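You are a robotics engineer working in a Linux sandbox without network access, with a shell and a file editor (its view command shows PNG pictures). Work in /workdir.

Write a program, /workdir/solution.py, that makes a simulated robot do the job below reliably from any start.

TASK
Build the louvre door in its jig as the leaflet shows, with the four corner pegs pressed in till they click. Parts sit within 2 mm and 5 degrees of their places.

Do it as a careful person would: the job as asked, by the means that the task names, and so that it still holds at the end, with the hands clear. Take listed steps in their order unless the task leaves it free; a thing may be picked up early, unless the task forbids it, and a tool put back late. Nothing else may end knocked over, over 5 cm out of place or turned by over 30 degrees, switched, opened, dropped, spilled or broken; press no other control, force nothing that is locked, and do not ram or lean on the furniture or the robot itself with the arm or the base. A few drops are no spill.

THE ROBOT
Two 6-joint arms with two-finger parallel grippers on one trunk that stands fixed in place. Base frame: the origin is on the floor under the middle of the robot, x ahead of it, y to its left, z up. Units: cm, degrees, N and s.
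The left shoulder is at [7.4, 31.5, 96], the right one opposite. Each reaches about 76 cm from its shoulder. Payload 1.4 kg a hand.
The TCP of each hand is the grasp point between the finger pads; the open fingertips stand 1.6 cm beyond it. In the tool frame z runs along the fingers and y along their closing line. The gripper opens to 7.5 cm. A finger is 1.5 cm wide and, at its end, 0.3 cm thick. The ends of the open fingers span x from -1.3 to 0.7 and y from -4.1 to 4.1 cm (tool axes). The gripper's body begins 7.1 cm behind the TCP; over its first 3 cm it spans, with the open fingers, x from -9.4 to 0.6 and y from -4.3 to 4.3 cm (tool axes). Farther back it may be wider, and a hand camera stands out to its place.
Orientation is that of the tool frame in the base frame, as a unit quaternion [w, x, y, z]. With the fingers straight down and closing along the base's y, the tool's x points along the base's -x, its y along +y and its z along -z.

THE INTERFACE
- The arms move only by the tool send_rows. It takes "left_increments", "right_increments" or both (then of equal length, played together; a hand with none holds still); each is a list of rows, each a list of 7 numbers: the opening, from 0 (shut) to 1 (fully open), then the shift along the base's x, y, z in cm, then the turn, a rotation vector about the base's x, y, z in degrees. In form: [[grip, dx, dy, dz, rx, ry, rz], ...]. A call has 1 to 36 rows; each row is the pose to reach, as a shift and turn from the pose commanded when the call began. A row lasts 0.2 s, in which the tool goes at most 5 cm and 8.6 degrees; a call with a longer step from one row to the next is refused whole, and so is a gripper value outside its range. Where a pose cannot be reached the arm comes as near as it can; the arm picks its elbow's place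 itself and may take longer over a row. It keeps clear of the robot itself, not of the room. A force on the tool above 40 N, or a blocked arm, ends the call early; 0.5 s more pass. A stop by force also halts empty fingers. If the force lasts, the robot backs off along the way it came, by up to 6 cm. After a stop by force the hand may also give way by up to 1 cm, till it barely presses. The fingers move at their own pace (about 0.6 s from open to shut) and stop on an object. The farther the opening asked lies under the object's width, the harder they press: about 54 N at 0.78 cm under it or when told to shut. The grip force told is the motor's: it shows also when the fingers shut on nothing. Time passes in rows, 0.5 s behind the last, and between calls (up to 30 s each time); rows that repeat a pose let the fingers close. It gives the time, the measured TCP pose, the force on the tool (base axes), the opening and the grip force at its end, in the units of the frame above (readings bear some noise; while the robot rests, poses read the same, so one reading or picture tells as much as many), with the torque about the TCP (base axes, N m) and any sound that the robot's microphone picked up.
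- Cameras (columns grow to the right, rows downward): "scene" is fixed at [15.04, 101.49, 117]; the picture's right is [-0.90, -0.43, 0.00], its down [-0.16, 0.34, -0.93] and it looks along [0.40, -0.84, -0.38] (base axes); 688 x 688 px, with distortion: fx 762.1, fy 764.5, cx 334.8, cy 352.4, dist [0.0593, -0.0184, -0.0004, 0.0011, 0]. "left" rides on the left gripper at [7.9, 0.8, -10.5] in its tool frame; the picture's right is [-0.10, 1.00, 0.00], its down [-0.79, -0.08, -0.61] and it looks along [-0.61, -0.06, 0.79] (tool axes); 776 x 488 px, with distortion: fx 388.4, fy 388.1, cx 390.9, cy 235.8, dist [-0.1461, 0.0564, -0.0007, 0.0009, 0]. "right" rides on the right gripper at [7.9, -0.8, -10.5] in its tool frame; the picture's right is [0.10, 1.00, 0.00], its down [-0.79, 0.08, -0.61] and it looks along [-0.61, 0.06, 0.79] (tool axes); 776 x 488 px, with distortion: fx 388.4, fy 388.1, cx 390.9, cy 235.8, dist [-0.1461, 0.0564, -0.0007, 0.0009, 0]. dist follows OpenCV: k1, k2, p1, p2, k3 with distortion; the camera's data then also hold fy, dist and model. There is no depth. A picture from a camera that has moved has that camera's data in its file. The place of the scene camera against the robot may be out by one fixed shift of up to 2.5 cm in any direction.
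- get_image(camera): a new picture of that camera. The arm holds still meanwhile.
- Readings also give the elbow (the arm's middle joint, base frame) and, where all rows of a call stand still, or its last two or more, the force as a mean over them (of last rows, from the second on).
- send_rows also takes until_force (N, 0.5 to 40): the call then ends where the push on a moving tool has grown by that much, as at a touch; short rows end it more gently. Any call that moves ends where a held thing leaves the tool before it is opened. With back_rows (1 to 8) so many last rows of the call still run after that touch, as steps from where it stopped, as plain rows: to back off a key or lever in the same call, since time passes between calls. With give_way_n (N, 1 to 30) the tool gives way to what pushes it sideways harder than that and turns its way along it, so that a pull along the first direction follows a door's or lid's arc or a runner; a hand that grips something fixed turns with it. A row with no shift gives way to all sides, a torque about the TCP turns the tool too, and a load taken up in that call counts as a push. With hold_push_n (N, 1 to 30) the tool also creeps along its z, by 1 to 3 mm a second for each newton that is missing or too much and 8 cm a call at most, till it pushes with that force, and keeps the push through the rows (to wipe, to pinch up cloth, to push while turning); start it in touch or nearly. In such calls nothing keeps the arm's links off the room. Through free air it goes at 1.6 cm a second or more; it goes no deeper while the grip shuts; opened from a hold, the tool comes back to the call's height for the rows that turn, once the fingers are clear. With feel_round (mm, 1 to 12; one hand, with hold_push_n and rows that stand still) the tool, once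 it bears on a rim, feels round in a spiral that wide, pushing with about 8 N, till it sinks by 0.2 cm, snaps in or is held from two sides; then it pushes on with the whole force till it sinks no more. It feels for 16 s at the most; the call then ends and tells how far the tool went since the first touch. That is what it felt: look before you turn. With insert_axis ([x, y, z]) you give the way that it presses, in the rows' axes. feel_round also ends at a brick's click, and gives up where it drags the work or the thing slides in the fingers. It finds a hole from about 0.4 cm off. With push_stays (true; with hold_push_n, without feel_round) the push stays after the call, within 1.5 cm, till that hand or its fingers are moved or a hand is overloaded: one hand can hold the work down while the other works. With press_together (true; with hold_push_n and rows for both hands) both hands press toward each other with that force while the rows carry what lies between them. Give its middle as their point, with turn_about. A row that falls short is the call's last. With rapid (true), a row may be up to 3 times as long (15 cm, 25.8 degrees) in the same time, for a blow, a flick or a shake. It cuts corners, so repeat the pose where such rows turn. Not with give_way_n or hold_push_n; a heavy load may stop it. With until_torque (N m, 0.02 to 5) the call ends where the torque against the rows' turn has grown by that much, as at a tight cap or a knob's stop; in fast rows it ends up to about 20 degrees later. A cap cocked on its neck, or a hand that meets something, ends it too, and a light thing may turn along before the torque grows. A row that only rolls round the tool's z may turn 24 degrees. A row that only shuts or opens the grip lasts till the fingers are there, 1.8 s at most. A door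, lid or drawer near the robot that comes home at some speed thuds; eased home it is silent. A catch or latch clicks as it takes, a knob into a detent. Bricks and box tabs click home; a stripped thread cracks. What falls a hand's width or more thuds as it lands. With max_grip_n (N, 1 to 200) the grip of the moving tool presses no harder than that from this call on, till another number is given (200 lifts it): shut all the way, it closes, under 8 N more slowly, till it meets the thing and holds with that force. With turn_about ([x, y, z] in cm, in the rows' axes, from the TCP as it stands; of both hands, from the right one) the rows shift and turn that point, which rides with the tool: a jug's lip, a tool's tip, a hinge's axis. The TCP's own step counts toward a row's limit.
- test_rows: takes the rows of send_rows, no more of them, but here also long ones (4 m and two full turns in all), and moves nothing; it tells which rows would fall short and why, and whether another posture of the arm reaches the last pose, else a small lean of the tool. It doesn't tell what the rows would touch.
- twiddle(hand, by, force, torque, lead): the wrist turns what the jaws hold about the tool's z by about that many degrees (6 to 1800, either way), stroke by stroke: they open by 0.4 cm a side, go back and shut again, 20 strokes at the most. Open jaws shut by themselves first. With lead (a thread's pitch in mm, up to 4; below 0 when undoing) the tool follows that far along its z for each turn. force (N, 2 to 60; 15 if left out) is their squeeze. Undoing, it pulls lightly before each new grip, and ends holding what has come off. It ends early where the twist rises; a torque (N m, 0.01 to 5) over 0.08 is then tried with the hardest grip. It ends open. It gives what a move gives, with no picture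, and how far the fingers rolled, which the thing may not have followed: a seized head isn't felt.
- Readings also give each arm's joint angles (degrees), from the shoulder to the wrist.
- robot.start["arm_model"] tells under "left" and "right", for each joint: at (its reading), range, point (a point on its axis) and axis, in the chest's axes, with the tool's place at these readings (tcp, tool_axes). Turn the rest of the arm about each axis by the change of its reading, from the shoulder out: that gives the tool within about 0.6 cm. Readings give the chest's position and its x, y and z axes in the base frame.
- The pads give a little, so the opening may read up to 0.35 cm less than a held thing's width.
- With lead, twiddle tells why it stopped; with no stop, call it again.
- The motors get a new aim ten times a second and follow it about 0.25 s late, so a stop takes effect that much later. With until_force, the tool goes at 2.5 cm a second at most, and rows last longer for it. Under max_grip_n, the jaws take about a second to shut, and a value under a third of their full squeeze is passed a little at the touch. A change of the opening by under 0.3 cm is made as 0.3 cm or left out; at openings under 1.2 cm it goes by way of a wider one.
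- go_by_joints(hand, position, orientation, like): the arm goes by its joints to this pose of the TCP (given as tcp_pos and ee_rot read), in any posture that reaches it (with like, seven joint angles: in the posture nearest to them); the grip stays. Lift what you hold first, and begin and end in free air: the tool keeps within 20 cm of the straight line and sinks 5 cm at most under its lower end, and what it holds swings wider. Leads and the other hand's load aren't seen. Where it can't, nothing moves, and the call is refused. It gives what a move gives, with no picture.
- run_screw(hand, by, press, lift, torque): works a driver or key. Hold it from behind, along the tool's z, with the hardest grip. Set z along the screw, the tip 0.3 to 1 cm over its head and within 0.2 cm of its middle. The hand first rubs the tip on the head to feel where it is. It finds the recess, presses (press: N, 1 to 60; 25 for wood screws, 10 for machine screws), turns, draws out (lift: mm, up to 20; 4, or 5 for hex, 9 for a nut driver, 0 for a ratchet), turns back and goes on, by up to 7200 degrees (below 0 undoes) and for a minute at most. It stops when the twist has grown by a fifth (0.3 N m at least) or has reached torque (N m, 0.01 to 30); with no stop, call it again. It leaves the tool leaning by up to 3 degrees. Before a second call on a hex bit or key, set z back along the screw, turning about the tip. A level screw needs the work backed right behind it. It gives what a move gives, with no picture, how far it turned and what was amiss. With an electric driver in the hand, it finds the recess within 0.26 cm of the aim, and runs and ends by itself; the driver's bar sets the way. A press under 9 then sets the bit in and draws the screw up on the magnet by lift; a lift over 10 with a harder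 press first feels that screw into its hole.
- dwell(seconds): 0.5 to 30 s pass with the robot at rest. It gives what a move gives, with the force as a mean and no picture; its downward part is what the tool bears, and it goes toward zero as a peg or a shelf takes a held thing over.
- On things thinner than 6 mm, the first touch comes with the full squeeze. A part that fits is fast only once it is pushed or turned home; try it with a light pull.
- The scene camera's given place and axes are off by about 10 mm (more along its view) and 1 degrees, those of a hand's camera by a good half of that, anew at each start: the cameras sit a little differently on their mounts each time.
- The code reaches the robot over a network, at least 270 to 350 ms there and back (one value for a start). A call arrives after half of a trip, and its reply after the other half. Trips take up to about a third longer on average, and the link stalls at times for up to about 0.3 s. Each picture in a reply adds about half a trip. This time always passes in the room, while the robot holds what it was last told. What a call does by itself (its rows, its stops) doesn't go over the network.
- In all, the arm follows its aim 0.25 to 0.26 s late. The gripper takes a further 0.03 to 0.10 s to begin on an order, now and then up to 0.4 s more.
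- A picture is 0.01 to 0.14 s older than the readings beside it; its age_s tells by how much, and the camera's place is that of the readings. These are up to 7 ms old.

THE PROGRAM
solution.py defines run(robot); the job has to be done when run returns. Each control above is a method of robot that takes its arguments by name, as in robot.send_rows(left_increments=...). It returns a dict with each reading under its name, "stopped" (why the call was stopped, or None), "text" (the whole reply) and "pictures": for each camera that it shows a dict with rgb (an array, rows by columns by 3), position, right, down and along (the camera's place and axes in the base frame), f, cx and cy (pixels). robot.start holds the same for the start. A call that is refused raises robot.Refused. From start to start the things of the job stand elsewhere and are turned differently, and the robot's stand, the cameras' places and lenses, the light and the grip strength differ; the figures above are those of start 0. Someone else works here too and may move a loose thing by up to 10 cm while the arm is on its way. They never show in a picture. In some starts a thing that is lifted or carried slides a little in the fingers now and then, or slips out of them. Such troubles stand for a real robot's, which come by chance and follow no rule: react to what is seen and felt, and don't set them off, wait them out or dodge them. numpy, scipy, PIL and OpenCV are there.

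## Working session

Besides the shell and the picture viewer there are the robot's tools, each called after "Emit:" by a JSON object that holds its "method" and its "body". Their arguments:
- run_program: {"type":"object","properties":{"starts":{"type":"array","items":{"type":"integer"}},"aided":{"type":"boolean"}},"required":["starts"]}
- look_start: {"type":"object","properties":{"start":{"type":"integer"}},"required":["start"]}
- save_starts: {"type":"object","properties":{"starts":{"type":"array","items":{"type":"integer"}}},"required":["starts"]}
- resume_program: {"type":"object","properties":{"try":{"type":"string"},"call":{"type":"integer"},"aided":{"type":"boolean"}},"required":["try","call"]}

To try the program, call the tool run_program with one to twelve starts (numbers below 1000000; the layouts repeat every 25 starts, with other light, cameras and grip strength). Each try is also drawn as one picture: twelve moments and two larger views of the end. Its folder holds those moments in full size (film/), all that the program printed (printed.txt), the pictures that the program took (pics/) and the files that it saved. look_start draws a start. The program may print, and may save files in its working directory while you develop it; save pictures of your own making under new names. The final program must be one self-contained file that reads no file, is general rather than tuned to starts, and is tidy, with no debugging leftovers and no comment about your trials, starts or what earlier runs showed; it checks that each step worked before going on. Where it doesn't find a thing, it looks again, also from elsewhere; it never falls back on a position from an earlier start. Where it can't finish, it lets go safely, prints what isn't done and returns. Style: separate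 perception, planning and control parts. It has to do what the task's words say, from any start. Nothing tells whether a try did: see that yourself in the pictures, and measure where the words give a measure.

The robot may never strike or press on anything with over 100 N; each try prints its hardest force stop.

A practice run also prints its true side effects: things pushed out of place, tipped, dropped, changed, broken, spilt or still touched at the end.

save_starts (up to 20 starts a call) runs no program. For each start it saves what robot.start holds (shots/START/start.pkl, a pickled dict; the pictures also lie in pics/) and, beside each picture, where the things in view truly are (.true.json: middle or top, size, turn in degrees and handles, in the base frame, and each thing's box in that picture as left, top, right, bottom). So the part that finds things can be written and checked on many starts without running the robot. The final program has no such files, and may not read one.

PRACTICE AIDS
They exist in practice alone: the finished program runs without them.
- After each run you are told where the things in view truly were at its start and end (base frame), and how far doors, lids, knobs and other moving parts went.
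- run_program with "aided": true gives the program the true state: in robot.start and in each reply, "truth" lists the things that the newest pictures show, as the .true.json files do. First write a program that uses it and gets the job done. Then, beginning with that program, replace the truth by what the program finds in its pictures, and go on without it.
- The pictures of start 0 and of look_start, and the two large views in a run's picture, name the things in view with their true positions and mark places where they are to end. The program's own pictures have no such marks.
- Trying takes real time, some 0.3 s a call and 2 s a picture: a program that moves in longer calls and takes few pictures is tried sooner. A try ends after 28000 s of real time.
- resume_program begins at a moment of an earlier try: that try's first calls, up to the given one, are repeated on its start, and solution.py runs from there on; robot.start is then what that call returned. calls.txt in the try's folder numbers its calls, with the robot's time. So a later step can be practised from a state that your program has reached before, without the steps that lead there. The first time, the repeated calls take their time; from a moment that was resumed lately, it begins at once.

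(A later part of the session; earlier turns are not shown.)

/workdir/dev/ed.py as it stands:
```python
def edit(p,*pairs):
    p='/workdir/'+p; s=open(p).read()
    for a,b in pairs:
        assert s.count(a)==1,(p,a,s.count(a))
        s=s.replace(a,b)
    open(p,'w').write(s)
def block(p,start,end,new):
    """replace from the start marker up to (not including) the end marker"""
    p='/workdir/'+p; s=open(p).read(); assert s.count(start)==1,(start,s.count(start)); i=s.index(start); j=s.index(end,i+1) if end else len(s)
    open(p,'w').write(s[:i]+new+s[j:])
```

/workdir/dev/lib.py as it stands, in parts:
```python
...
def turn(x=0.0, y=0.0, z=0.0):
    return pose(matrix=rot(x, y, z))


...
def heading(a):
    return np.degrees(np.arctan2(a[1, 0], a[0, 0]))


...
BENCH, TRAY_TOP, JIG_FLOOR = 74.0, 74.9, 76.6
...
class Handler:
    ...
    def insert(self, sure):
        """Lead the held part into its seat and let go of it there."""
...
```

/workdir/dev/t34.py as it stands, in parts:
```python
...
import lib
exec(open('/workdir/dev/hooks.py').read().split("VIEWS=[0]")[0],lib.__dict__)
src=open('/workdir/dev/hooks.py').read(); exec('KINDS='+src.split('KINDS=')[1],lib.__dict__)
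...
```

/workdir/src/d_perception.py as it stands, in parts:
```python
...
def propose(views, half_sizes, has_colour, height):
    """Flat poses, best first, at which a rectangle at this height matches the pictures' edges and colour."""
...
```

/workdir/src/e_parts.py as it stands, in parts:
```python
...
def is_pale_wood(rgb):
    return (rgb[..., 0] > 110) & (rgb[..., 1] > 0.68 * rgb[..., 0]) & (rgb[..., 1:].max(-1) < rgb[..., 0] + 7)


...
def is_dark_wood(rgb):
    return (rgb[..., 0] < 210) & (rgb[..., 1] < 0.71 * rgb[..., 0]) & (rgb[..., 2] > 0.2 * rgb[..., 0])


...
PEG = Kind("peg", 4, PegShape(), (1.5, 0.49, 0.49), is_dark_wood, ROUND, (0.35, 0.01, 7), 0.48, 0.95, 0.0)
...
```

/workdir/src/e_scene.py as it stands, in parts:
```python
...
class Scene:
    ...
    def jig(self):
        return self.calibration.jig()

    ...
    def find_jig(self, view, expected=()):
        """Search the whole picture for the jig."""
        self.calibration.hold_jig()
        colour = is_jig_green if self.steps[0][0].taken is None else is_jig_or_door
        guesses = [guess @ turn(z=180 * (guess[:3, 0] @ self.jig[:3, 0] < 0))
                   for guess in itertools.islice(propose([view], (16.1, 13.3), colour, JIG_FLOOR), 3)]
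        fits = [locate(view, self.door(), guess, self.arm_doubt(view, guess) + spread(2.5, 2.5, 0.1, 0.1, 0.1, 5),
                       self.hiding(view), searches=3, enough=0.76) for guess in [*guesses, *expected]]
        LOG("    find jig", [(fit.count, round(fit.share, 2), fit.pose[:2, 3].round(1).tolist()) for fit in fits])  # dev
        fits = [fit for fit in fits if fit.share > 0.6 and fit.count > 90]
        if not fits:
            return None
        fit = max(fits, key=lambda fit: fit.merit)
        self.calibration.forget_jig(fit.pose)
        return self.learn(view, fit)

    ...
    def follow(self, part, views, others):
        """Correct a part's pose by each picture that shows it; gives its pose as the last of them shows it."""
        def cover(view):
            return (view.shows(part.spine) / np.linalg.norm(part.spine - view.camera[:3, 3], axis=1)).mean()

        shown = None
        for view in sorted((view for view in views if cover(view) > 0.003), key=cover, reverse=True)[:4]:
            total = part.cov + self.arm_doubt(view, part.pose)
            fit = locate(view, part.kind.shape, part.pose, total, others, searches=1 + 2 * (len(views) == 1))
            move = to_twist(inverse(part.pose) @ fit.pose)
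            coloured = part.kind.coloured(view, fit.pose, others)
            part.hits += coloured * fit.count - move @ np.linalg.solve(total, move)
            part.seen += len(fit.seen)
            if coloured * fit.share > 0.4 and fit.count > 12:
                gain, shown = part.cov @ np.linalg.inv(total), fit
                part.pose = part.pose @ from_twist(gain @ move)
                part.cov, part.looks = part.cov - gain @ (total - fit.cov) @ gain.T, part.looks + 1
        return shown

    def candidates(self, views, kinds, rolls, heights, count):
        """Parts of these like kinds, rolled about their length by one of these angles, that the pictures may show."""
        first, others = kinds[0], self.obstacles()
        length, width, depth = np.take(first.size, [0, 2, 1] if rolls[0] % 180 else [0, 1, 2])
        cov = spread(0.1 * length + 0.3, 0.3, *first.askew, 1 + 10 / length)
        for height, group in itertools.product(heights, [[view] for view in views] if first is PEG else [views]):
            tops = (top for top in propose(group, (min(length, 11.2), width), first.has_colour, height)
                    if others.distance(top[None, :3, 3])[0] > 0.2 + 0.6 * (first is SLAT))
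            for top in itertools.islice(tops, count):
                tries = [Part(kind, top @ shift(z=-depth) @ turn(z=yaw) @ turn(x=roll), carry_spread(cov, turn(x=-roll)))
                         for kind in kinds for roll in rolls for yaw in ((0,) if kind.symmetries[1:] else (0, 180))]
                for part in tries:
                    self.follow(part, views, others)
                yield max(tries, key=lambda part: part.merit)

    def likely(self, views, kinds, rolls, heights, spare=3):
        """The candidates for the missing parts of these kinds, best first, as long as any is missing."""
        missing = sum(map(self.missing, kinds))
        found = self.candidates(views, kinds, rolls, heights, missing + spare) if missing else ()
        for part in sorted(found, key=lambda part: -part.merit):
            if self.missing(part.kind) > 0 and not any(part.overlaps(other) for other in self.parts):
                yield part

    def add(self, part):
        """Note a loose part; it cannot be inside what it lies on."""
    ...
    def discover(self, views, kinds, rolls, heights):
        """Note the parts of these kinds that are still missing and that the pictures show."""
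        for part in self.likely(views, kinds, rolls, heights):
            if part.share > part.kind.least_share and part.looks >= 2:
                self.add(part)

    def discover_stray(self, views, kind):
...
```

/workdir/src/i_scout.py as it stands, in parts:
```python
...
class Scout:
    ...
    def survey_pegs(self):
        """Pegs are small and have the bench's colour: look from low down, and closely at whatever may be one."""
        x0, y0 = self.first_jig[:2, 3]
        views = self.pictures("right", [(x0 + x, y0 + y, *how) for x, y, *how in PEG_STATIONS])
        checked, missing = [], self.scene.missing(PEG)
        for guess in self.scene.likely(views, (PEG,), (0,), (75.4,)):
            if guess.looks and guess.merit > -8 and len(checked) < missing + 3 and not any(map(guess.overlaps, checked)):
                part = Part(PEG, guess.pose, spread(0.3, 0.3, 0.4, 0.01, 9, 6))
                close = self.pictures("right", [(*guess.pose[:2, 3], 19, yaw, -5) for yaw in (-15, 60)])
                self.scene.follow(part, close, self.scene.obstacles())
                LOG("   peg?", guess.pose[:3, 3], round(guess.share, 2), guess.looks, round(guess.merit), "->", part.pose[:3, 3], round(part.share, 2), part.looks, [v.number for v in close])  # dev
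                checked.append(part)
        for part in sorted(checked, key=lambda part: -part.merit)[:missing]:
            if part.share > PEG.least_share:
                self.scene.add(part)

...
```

View /tmp/a.png

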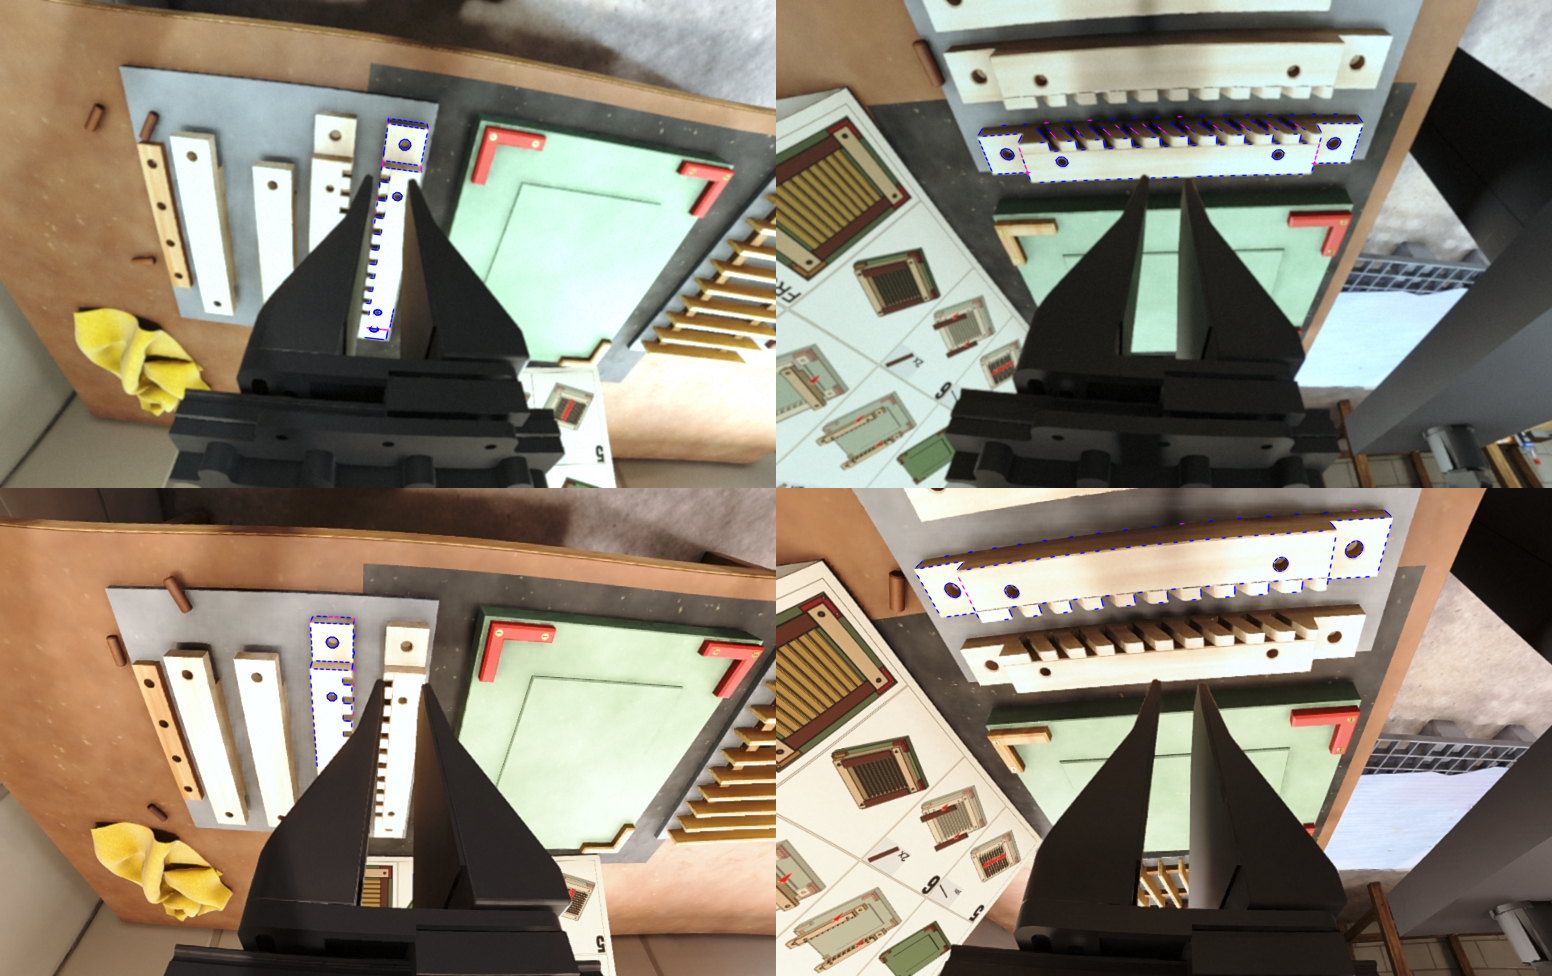

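```bash
cd /workdir && cat > /tmp/e.py <<'EOF'
import sys; sys.path.insert(0,'/workdir/dev')
from ed import *
edit('src/e_parts.py',("(rgb[..., 0] > 110) & (rgb[..., 1] > 0.68 * rgb[..., 0]) & (rgb[..., 1:].max(-1) < rgb[..., 0] + 7)",
"(rgb[..., 0] > 110) & (rgb[..., 1] > 0.68 * rgb[..., 0])"),("(rgb[..., 1] < 0.71 * rgb[..., 0])","(rgb[..., 1] < 0.74 * rgb[..., 0])"))
edit('src/e_scene.py',('''        guesses = [guess @ turn(z=180 * (guess[:3, 0] @ self.jig[:3, 0] < 0))
                   for guess in itertools.islice(propose([view], (16.1, 13.3), colour, JIG_FLOOR), 3)]
''','''        guesses = [guess @ turn(z=90 * round((heading(self.jig) - heading(guess)) / 90))
                   for guess in itertools.islice(propose([view], (16.1, 13.3), colour, JIG_FLOOR), 3)]
'''),
('''    def candidates(self, views, kinds, rolls, heights, count):''','''    def candidates(self, views, kinds, rolls, heights, count, one_by_one):'''),
('''        for height, group in itertools.product(heights, [[view] for view in views] if first is PEG else [views]):
''','''        clear = []
        for height, group in itertools.product(heights, [[view] for view in views] if one_by_one else [views]):
'''),
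('''                for part in tries:
                    self.follow(part, views, others)
                yield max(tries, key=lambda part: part.merit)
''','''                if not any(map(tries[0].overlaps, clear)):
                    for part in tries:
                        self.follow(part, views, others)
                    best = max(tries, key=lambda part: part.merit)
                    clear += [best] * (best.share > first.least_share + 0.15 and best.looks >= 2)
                    yield best
'''),
("def likely(self, views, kinds, rolls, heights, spare=3):","def likely(self, views, kinds, rolls, heights, one_by_one):"),
("missing + spare) if missing","missing + 3, one_by_one) if missing"),
('''        for part in self.likely(views, kinds, rolls, heights):
            if part.share > part.kind.least_share and part.looks >= 2:
                self.add(part)
''','''        for one_by_one in (False, True):
            for part in self.likely(views, kinds, rolls, heights, one_by_one):
                if part.share > part.kind.least_share and part.looks >= 2:
                    self.add(part)
'''),
('''                part.cov, part.looks = part.cov - gain @ (total - fit.cov) @ gain.T, part.looks + 1
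''','''                part.cov, part.looks = part.cov - gain @ (total - fit.cov) @ gain.T, part.looks + 1
            elif part.seen > 100 and part.share < 0.3:
                break
'''))
edit('src/i_scout.py',("(0,), (75.4,)):","(0,), (75.4,), True):"))
EOF
python3 /tmp/e.py && dev/build.sh && cd dev && time (python3 rep.py s 26:59 26:54 26:60 & python3 rep.py s 26:52 26:55 26:56; wait)
```

```text
(26, 52) jig [46.52 15.52] 2.2 F0.73 0.78/0.5 0.74/0.4 0.82/0.3 0.81/0.4 0.88/0.2 0.85/5.7 0.77/0.3 0.79/0.5 0.78/0.3 0.83/0.7
(26, 59) jig [42.88  3.56] -1.0 F0.77 0.87/2.9 0.69/0.3 0.86/0.1 0.71/0.2
(26, 54) jig [47.9   2.99] -1.5 F0.75 0.77/0.2 0.73/1.1 0.77/0.4 0.79/0.1 0.80/0.3 0.75/0.1 0.87/0.2 0.79/3.5 0.79/0.9 0.86/0.2 0.80/0.2 0.89/0.2Traceback (most recent call last):
  File "/workdir/dev/rep.py", line 35, in <module>
    if 's' in sys.argv[1]: survey(run,sc)
                           ~~~~~~^^^^^^^^
  File "/workdir/dev/rep.py", line 23, in survey
    for kinds,rolls,heights in LAID_OUT[h]: sc.discover([v for v in V if v.hand==h],kinds,rolls,heights)
                                            ~~~~~~~~~~~^^^^^^^^^^^^^^^^^^^^^^^^^^^^^^^^^^^^^^^^^^^^^^^^^
  File "/workdir/dev/lib.py", line 1138, in discover
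    for part in self.likely(views, kinds, rolls, heights, one_by_one):
                ~~~~~~~~~~~^^^^^^^^^^^^^^^^^^^^^^^^^^^^^^^^^^^^^^^^^^
  File "/workdir/dev/lib.py", line 1122, in likely
    for part in sorted(found, key=lambda part: -part.merit):
                ~~~~~~^^^^^^^^^^^^^^^^^^^^^^^^^^^^^^^^^^^^^
  File "/workdir/dev/lib.py", line 1115, in candidates
    clear += [best] * (best.share > first.least_share + 0.15 and best.looks >= 2)
             ~~~~~~~^~~~~~~~~~~~~~~~~~~~~~~~~~~~~~~~~~~~~~~~~~~~~~~~~~~~~~~~~~~~~
TypeError: can't multiply sequence by non-int of type 'numpy.bool'
Traceback (most recent call last):
  File "/workdir/dev/rep.py", line 35, in <module>
    if 's' in sys.argv[1]: survey(run,sc)
                           ~~~~~~^^^^^^^^
  File "/workdir/dev/rep.py", line 23, in survey
    for kinds,rolls,heights in LAID_OUT[h]: sc.discover([v for v in V if v.hand==h],kinds,rolls,heights)
                                            ~~~~~~~~~~~^^^^^^^^^^^^^^^^^^^^^^^^^^^^^^^^^^^^^^^^^^^^^^^^^
  File "/workdir/dev/lib.py", line 1138, in discover
    for part in self.likely(views, kinds, rolls, heights, one_by_one):
                ~~~~~~~~~~~^^^^^^^^^^^^^^^^^^^^^^^^^^^^^^^^^^^^^^^^^^
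  File "/workdir/dev/lib.py", line 1122, in likely
    for part in sorted(found, key=lambda part: -part.merit):
                ~~~~~~^^^^^^^^^^^^^^^^^^^^^^^^^^^^^^^^^^^^^
  File "/workdir/dev/lib.py", line 1115, in candidates
    clear += [best] * (best.share > first.least_share + 0.15 and best.looks >= 2)
             ~~~~~~~^~~~~~~~~~~~~~~~~~~~~~~~~~~~~~~~~~~~~~~~~~~~~~~~~~~~~~~~~~~~~
TypeError: can't multiply sequence by non-int of type 'numpy.bool'

real	0m19.995s
user	0m33.241s
sys	0m0.457s
```

```bash
cd /workdir && ls && ls src dev && wc -l src/*.py && cat src/a_geometry.py src/b_shapes.py
```

```text
dev
pics
runs
shots
solution.py
src
start0
summ.py
dev:
a1.py
base0.py
build.sh
chk.py
ed.py
eng0.py
err.pkl
hooks.py
j.pkl
kin0.py
lg.sh
lib.py
mont.py
rep.py
res.sh
s.pkl
shp.py
t1.py
t10.py
t11.py
t12.py
t13.py
t14.py
t15.py
t16.py
t17.py
t18.py
t19.py
t2.py
t20.py
t21.py
t22.py
t23.py
t24.py
t25.py
t26.py
t27.py
t28.py
t29.py
t3.py
t30.py
t31.py
t32.py
t33.py
t34.py
t35.py
t36.py
t37.py
t38.py
t39.py
t4.py
t40.py
t41.py
t42.py
t43.py
t5.py
t6.py
t7.py
t8.py
t9.py
tools.py
v4.pkl
x1.py
x11.py
x12.py
x2.py
x3.py
x4.py
x5.py
x6.py
x7.py
x8.py
x9.py

src:
a_geometry.py
b_shapes.py
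c_arm.py
d_perception.py
e_parts.py
e_scene.py
f_planning.py
h_control.py
i_scout.py
j_handler.py
k_job.py
   143 src/a_geometry.py
   209 src/b_shapes.py
   143 src/c_arm.py
   267 src/d_perception.py
   180 src/e_parts.py
   224 src/e_scene.py
   316 src/f_planning.py
   166 src/h_control.py
   135 src/i_scout.py
   187 src/j_handler.py
    97 src/k_job.py
  2067 total
"""Build the louvre door in its jig: stiles, rails, pegs, slats, cover strips.

Parts of this file: geometry, shapes, arm model, perception, planning, control, the job.
Lengths are in cm, angles in degrees.  A pose is a 4 x 4 matrix; a twist is a shift and a rotation vector.
"""
import contextlib
import dataclasses
import functools
import itertools

import cv2
import numpy as np
from scipy.spatial.transform import Rotation

HANDS = ("left", "right")
OTHER = {"left": "right", "right": "left"}
UP = np.array([0.0, 0.0, 1.0])
RANDOM = np.random.default_rng(0)


class Trouble(Exception):
    """A step did not work out."""


# ======================================================================================
# Geometry
# ======================================================================================

def rot(x=0.0, y=0.0, z=0.0):
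    """Rotation matrix of a rotation vector."""
    return cv2.Rodrigues(np.radians([x, y, z]))[0]


def rotvec(matrix):
    return np.degrees(Rotation.from_matrix(matrix).as_rotvec())


def pose(position=(0, 0, 0), matrix=None):
    out = np.eye(4)
    out[:3, 3] = position
    if matrix is not None:
        out[:3, :3] = matrix
    return out


def shift(x=0.0, y=0.0, z=0.0):
    return pose((x, y, z))


def turn(x=0.0, y=0.0, z=0.0):
    return pose(matrix=rot(x, y, z))


def inverse(a):
    return np.linalg.inv(a)


def apply(a, points):
    return np.asarray(points, float) @ a[:3, :3].T + a[:3, 3]


def from_twist(twist):
    return pose(twist[:3], rot(*twist[3:]))


def to_twist(a):
    return np.r_[a[:3, 3], rotvec(a[:3, :3])]


def between(a, b, share):
    """The pose that lies this share of the way from a to b."""
    return a @ from_twist(to_twist(inverse(a) @ b) * share)


def heading(a):
    return np.degrees(np.arctan2(a[1, 0], a[0, 0]))


def tilt(a):
    return np.degrees(np.arccos(np.clip(a[2, 2], -1, 1)))


def level(a, z=None):
    """The same place and heading, lying flat."""
    return pose((a[0, 3], a[1, 3], a[2, 3] if z is None else z), rot(z=heading(a)))


def spread(*sigmas):
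    """Covariance of a twist with these six standard deviations."""
    return np.diag(np.square(np.array(sigmas, float)))


def carry_spread(cov, frame):
    """Covariance of a twist about `frame`, as seen in the frame that `frame` is given in."""
    adjoint = np.zeros((6, 6))
    adjoint[:3, :3] = adjoint[3:, 3:] = frame[:3, :3]
    adjoint[:3, 3:] = np.radians(np.cross(frame[:3, 3], frame[:3, :3].T).T)
    return adjoint @ cov @ adjoint.T


class Blocks:
    """A set of boxes, each with a pose of its middle and its half sizes."""

    def __init__(self, poses=(), halves=()):
        self.poses = np.array(poses, float).reshape(-1, 4, 4)
        self.halves = np.array(halves, float).reshape(-1, 3)

    @staticmethod
    def box(corner, opposite, frame=None):
        corner, opposite = np.array(corner, float), np.array(opposite, float)
        middle = pose((corner + opposite) / 2)
        return Blocks([middle if frame is None else frame @ middle], [np.abs(opposite - corner) / 2])

    def __add__(self, other):
        return Blocks(np.concatenate([self.poses, other.poses]), np.concatenate([self.halves, other.halves]))

    def moved(self, a):
        return Blocks(a @ self.poses, self.halves)

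    def local(self, points):
        return (points[None] - self.poses[:, None, :3, 3]) @ self.poses[:, :3, :3]

    def near(self, point, radius):
        keep = self.distances(np.array([point]))[:, 0] < radius
        return Blocks(self.poses[keep], self.halves[keep])

    def distances(self, points):
        """Signed distance of each point from each box."""
        over = np.abs(self.local(points)) - self.halves[:, None]
        return np.linalg.norm(np.maximum(over, 0), axis=2) + np.minimum(over.max(2), 0)

    def distance(self, points):
        return self.distances(points).min(0, initial=99.0)

    def hide(self, points, eye, slack=0.03):
        """Which points cannot be seen from the eye."""
        start = self.local(points)
        way = self.local(np.array([eye])) - start
        way[np.abs(way) < 1e-9] = 1e-9
        half = self.halves[:, None] - slack
        one, two = (-half - start) / way, (half - start) / way
        enter, leave = np.minimum(one, two).max(2), np.maximum(one, two).min(2)
        return ((enter < leave) & (leave > 0) & (enter < 1)).any(0)


# ======================================================================================
# Shapes: a part has its origin in its middle and its length along x
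# ======================================================================================

BENCH, TRAY_TOP, JIG_FLOOR = 74.0, 74.9, 76.6
PANEL, DOOR_TOP, SLANT = 0.25, 2.8, 35.0
BOTH = (1, -1)


class Shape:
    """Edge samples and solid blocks of a rigid thing."""

    def __init__(self):
        self.points, self.tangents, self.blocks = np.zeros((0, 3)), np.zeros((0, 3)), Blocks()

    def add_edges(self, points, tangents):
        self.points = np.vstack([self.points, points])
        self.tangents = np.vstack([self.tangents, np.broadcast_to(tangents, np.shape(points))])

    def line(self, start, end, count):
        start, way = np.array(start, float), np.subtract(end, start)
        self.add_edges(start + np.outer(np.arange(1, count + 1) / (count + 1), way), way / np.linalg.norm(way))

    def circle(self, middle, radius, count=12):
        angles = np.arange(count) * 2 * np.pi / count
        self.add_edges(middle + radius * np.c_[np.cos(angles), np.sin(angles), 0 * angles],
                       np.c_[-np.sin(angles), np.cos(angles), 0 * angles])

    def box(self, corner, opposite):
        self.blocks += Blocks.box(corner, opposite)

    def include(self, other, place):
        self.add_edges(apply(place, other.points), other.tangents @ place[:3, :3].T)
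        self.blocks += other.blocks.moved(place)

    def edges(self, eye):
        return self.points, self.tangents


class PegShape(Shape):
    """A chamfered cylinder, whose outline depends on where it is seen from."""

    RADIUS, HALF, CHAMFER = 0.49, 1.5, 0.11

    def __init__(self):
        super().__init__()
        self.box((-self.HALF, -0.33, -0.33), (self.HALF, 0.33, 0.33))

    def edges(self, eye):
        outline, shoulder = Shape(), self.HALF - self.CHAMFER
        facing, graze = np.arctan2(eye[2], eye[1]), np.arccos(min(self.RADIUS / np.hypot(eye[1], eye[2]), 1))
        angles = facing + np.arange(20) * np.pi / 10
        radial = np.c_[0 * angles, np.cos(angles), np.sin(angles)]
        for end in BOTH:
            flank = self.RADIUS * np.array([0, np.cos(facing + end * graze), np.sin(facing + end * graze)])
            outline.line(flank - (shoulder, 0, 0), flank + (shoulder, 0, 0), 10)
            axial = np.array([end, 0, 0])
            for reach, radius, face in ((shoulder, self.RADIUS, radial), (self.HALF, self.RADIUS - self.CHAMFER, axial)):
                ring = reach * axial + radius * radial
                seen = (((eye - ring) * face).sum(1) > 0) != (((eye - ring) * (radial + axial)).sum(1) > 0)
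                seen |= face is axial and eye @ axial > 0.55 * np.linalg.norm(eye)
                outline.add_edges(ring[seen], np.cross([1, 0, 0], radial[seen]))
        return outline.points, outline.tangents


def jig_shape():
    """The origin is the middle of the jig's floor; x points away from the red corners."""
    shape, length, width, depth = Shape(), 16.1, 13.3, JIG_FLOOR - BENCH
    shape.box((-length, -width, -depth), (length, width, 0))
    shape.box((-10.75, -7.75, 0), (10.75, 7.75, PANEL))
    for e in BOTH:
        for x, y, z, count in ((length, width, 0, 24), (length, width, -depth, 20), (10.75, 7.75, PANEL, 12)):
            shape.line((-x, e * y, z), (x, e * y, z), count)
            shape.line((e * x, -y, z), (e * x, y, z), count - 4)
        for t in BOTH:
            shape.line((e * length, t * width, 0), (e * length, t * width, -depth), 3)
            for z, bevel, sides in ((0, 0, 6), (0.79, 0, 2), (0.98, 0.21, 6)):
                x, y = 14.59 + bevel, 11.59 + bevel
                ring = [(10.37, y), (x, y), (x, 7.37), (15.78, 7.37), (15.78, 12.78), (10.37, 12.78), (10.37, y)]
                for a, b, count in zip(ring, ring[1:], (6, 6, 2, 8, 8, 2)[:sides]):
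                    shape.line((e * a[0], t * a[1], z), (e * b[0], t * b[1], z), count)
                for corner in ((10.37, y), (x, 7.37)) if z else ():
                    shape.box((e * corner[0], t * corner[1], 0), (e * 15.78, t * 12.78, z))
    return shape


def stile_shape(side):
    """The slots open toward -y on the left stile (side 1), toward +y on the right one, and sink toward +x."""
    shape, slope = Shape(), np.tan(np.radians(SLANT))
    outer, inner, back = 1.8 * side, -1.8 * side, -1.0 * side
    shape.box((-14.5, -1.8, -1.4), (14.5, 1.8, -0.08))
    shape.box((-10.88, -1.8, -0.08), (10.88, 1.8, 1.32))
    shape.line((-10.88, outer, 1.38), (10.88, outer, 1.38), 24)
    for e in BOTH:
        shape.line((-14.5, e * 1.8, -1.4), (14.5, e * 1.8, -1.4), 16)
        for y in (outer, inner):
            shape.line((e * 10.88, y, 0), (e * 14.5, y, 0), 5)
            shape.line((e * 10.88, y, 0), (e * 10.88, y, 1.4), 2)
            shape.line((e * 14.5, y, 0), (e * 14.5, y, -1.4), 2)
        for x, z in ((14.5, -1.4), (14.5, 0), (10.88, 0), (10.88, 1.4)):
            shape.line((e * x, -1.8, z), (e * x, 1.8, z), 6)
        shape.circle((e * 12.7, 0, -0.08), 0.5, 10)
        shape.circle((e * 8.0, 0, 1.32), 0.41, 8)
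    for x in np.arange(-9, 10, 2.0):
        shape.line((x - 0.39, inner, 1.37), (x - 0.39, back, 1.37), 2)
        shape.line((x - 1.2, back, 1.38), (x - 0.39, back, 1.38), 1)
        shape.line((x - 0.39, inner, 1.4), (x + 0.5, inner, 1.4), 1)
        for wall in (x - 0.22, x + 0.57):
            shape.line((wall - 1.2 * slope, inner, 1.2), (wall + 0.8 * slope, inner, -0.8), 3)
    return shape


def rail_shape():
    shape = Shape()
    shape.box((-11.5, -1.8, 0), (11.5, 1.8, 1.4))
    shape.box((-7.88, -1.78, -1.4), (7.88, 1.78, 0))
    for e in BOTH:
        shape.line((-11.5, e * 1.8, 1.4), (11.5, e * 1.8, 1.4), 26)
        shape.line((-7.88, e * 1.78, -1.4), (7.88, e * 1.78, -1.4), 12)
        for x, z in ((11.5, 1.4), (11.5, 0), (7.88, -1.4)):
            shape.line((e * x, -1.8, z), (e * x, 1.8, z), 6)
        for y in (1.79, -1.79):
            shape.line((e * 7.88, y, 0), (e * 11.5, y, 0), 4)
            shape.line((e * 7.88, y, 0), (e * 7.88, y, -1.4), 2)
            shape.line((e * 11.5, y, 0), (e * 11.5, y, 1.4), 2)
        shape.circle((e * 9.7, 0, 1.4), 0.5, 12)
    return shape


def slat_shape():
    shape = Shape()
    for y, z in ((0.31, 1.11), (0.15, 1.3)):
        shape.box((-8.55, -y, -z), (8.55, y, z))
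    for a, b in itertools.product(BOTH, BOTH):
        shape.line((-8.65, a * 0.31, b * 1.11), (8.65, a * 0.31, b * 1.11), 20)
        shape.line((-8.65, a * 0.15, b * 1.3), (8.65, a * 0.15, b * 1.3), 12)
        shape.line((a * 8.54, b * 0.31, -1.3), (a * 8.54, b * 0.31, 1.3), 5)
        shape.line((a * 8.64, -0.31, b * 1.17), (a * 8.64, 0.31, b * 1.17), 4)
    return shape


def strip_shape():
    """The origin is the middle of the board; the dowels point down."""
    shape = Shape()
    shape.box((-10.8, -1.66, -0.42), (10.8, 1.66, 0.36))
    for e in BOTH:
        for z in (-0.42, 0.36):
            shape.line((-10.8, e * 1.68, z), (10.8, e * 1.68, z), 14)
        for z in (-0.42, 0.42):
            shape.line((e * 10.8, -1.7, z), (e * 10.8, 1.7, z), 10)
        for y in (1.69, -1.69):
            shape.line((e * 10.8, y, -0.5), (e * 10.8, y, 0.42), 3)
        shape.circle((e * 8.0, 0, -1.44), 0.36, 8)
        shape.box((e * 8.0 - 0.25, -0.25, -1.44), (e * 8.0 + 0.25, 0.25, -0.42))
    return shape


def tray_shape():
    """The tray of the frame's parts; the origin is the middle of its peg holder."""
    shape = Shape()
    shape.box((-9.5, -1.18, -0.5), (9.5, 1.18, 0.5))
    shape.box((-16.5, -1.88, -1.4), (16.5, 27.16, -0.5))
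    for e in BOTH:
        shape.line((-16.5, 12.64 + e * 14.52, -0.5), (16.5, 12.64 + e * 14.52, -0.5), 16)
        shape.line((e * 16.5, -1.88, -0.5), (e * 16.5, 27.16, -0.5), 16)
        shape.line((-9.5, e * 1.18, 0.5), (9.5, e * 1.18, 0.5), 14)
        shape.line((e * 9.5, -1.18, 0.5), (e * 9.5, 1.18, 0.5), 4)
        for x in (2.5, 7.5):
            shape.circle((e * x, 0, 0.5), 0.51, 10)
    return shape


FINGER_TIP, FINGER_FRONT, FINGER_REAR = 1.6, 0.6, -0.72
# Sections of a finger: place along the tool's z, rear edge along x, thickness.
FINGER_SECTIONS = [(1.6, -0.72, 0.28), (-1.1, -3.0, 0.75), (-5.0, -6.4, 2.4), (-6.1, -9.4, 2.4)]


def gripper_pieces(opening):
    """Points whose convex hulls cover the fingers and the gripper's body, in the tool frame."""
    pieces = []
    for side in BOTH:
        rings = [np.array([(x, side * (opening / 2 + y), z) for x in (FINGER_FRONT, rear) for y in (0, thick)])
                 for z, rear, thick in FINGER_SECTIONS]
        pieces += [np.vstack([a, (a + b) / 2, b]) for a, b in zip(rings, rings[1:])]
    pieces.append(np.array(list(itertools.product((0.7, -9.4), np.linspace(-3.7, 3.7, 5), (-6.1, -7.1)))))
    pieces.append(np.array(list(itertools.product((0.3, -9.4), np.linspace(-4.5, 4.5, 5), (-7.1, -10.1)))))
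    return pieces


def finger_shape(hand, opening):
    """The outlines of the fingers as the hand's camera sees them."""
    shape = Shape()
    for side in BOTH:
        def at(x, y, z):
            return x, side * SIDE[hand] * (opening / 2 + y), z

        front, tip = at(FINGER_FRONT, 0, FINGER_TIP), at(FINGER_FRONT, 0.278, FINGER_TIP)
        knee, rear = at(FINGER_FRONT, 0.753, -1.1), at(-0.726, 0, FINGER_TIP)
        shape.line(front, tip, 3)
        shape.line(tip, knee, 12)
        shape.line(knee, at(FINGER_FRONT, 1.96, -4.0), 14)
        if opening > 2:
            shape.line(front, rear, 5)
            shape.line(rear, at(-4.17, 0.146, -2.5), 16)
        if side < 0 and opening > 4:
            shape.line(at(FINGER_FRONT, 0.5, -6.094), at(FINGER_FRONT, 2.2, -6.094), 8)
    return shape
```

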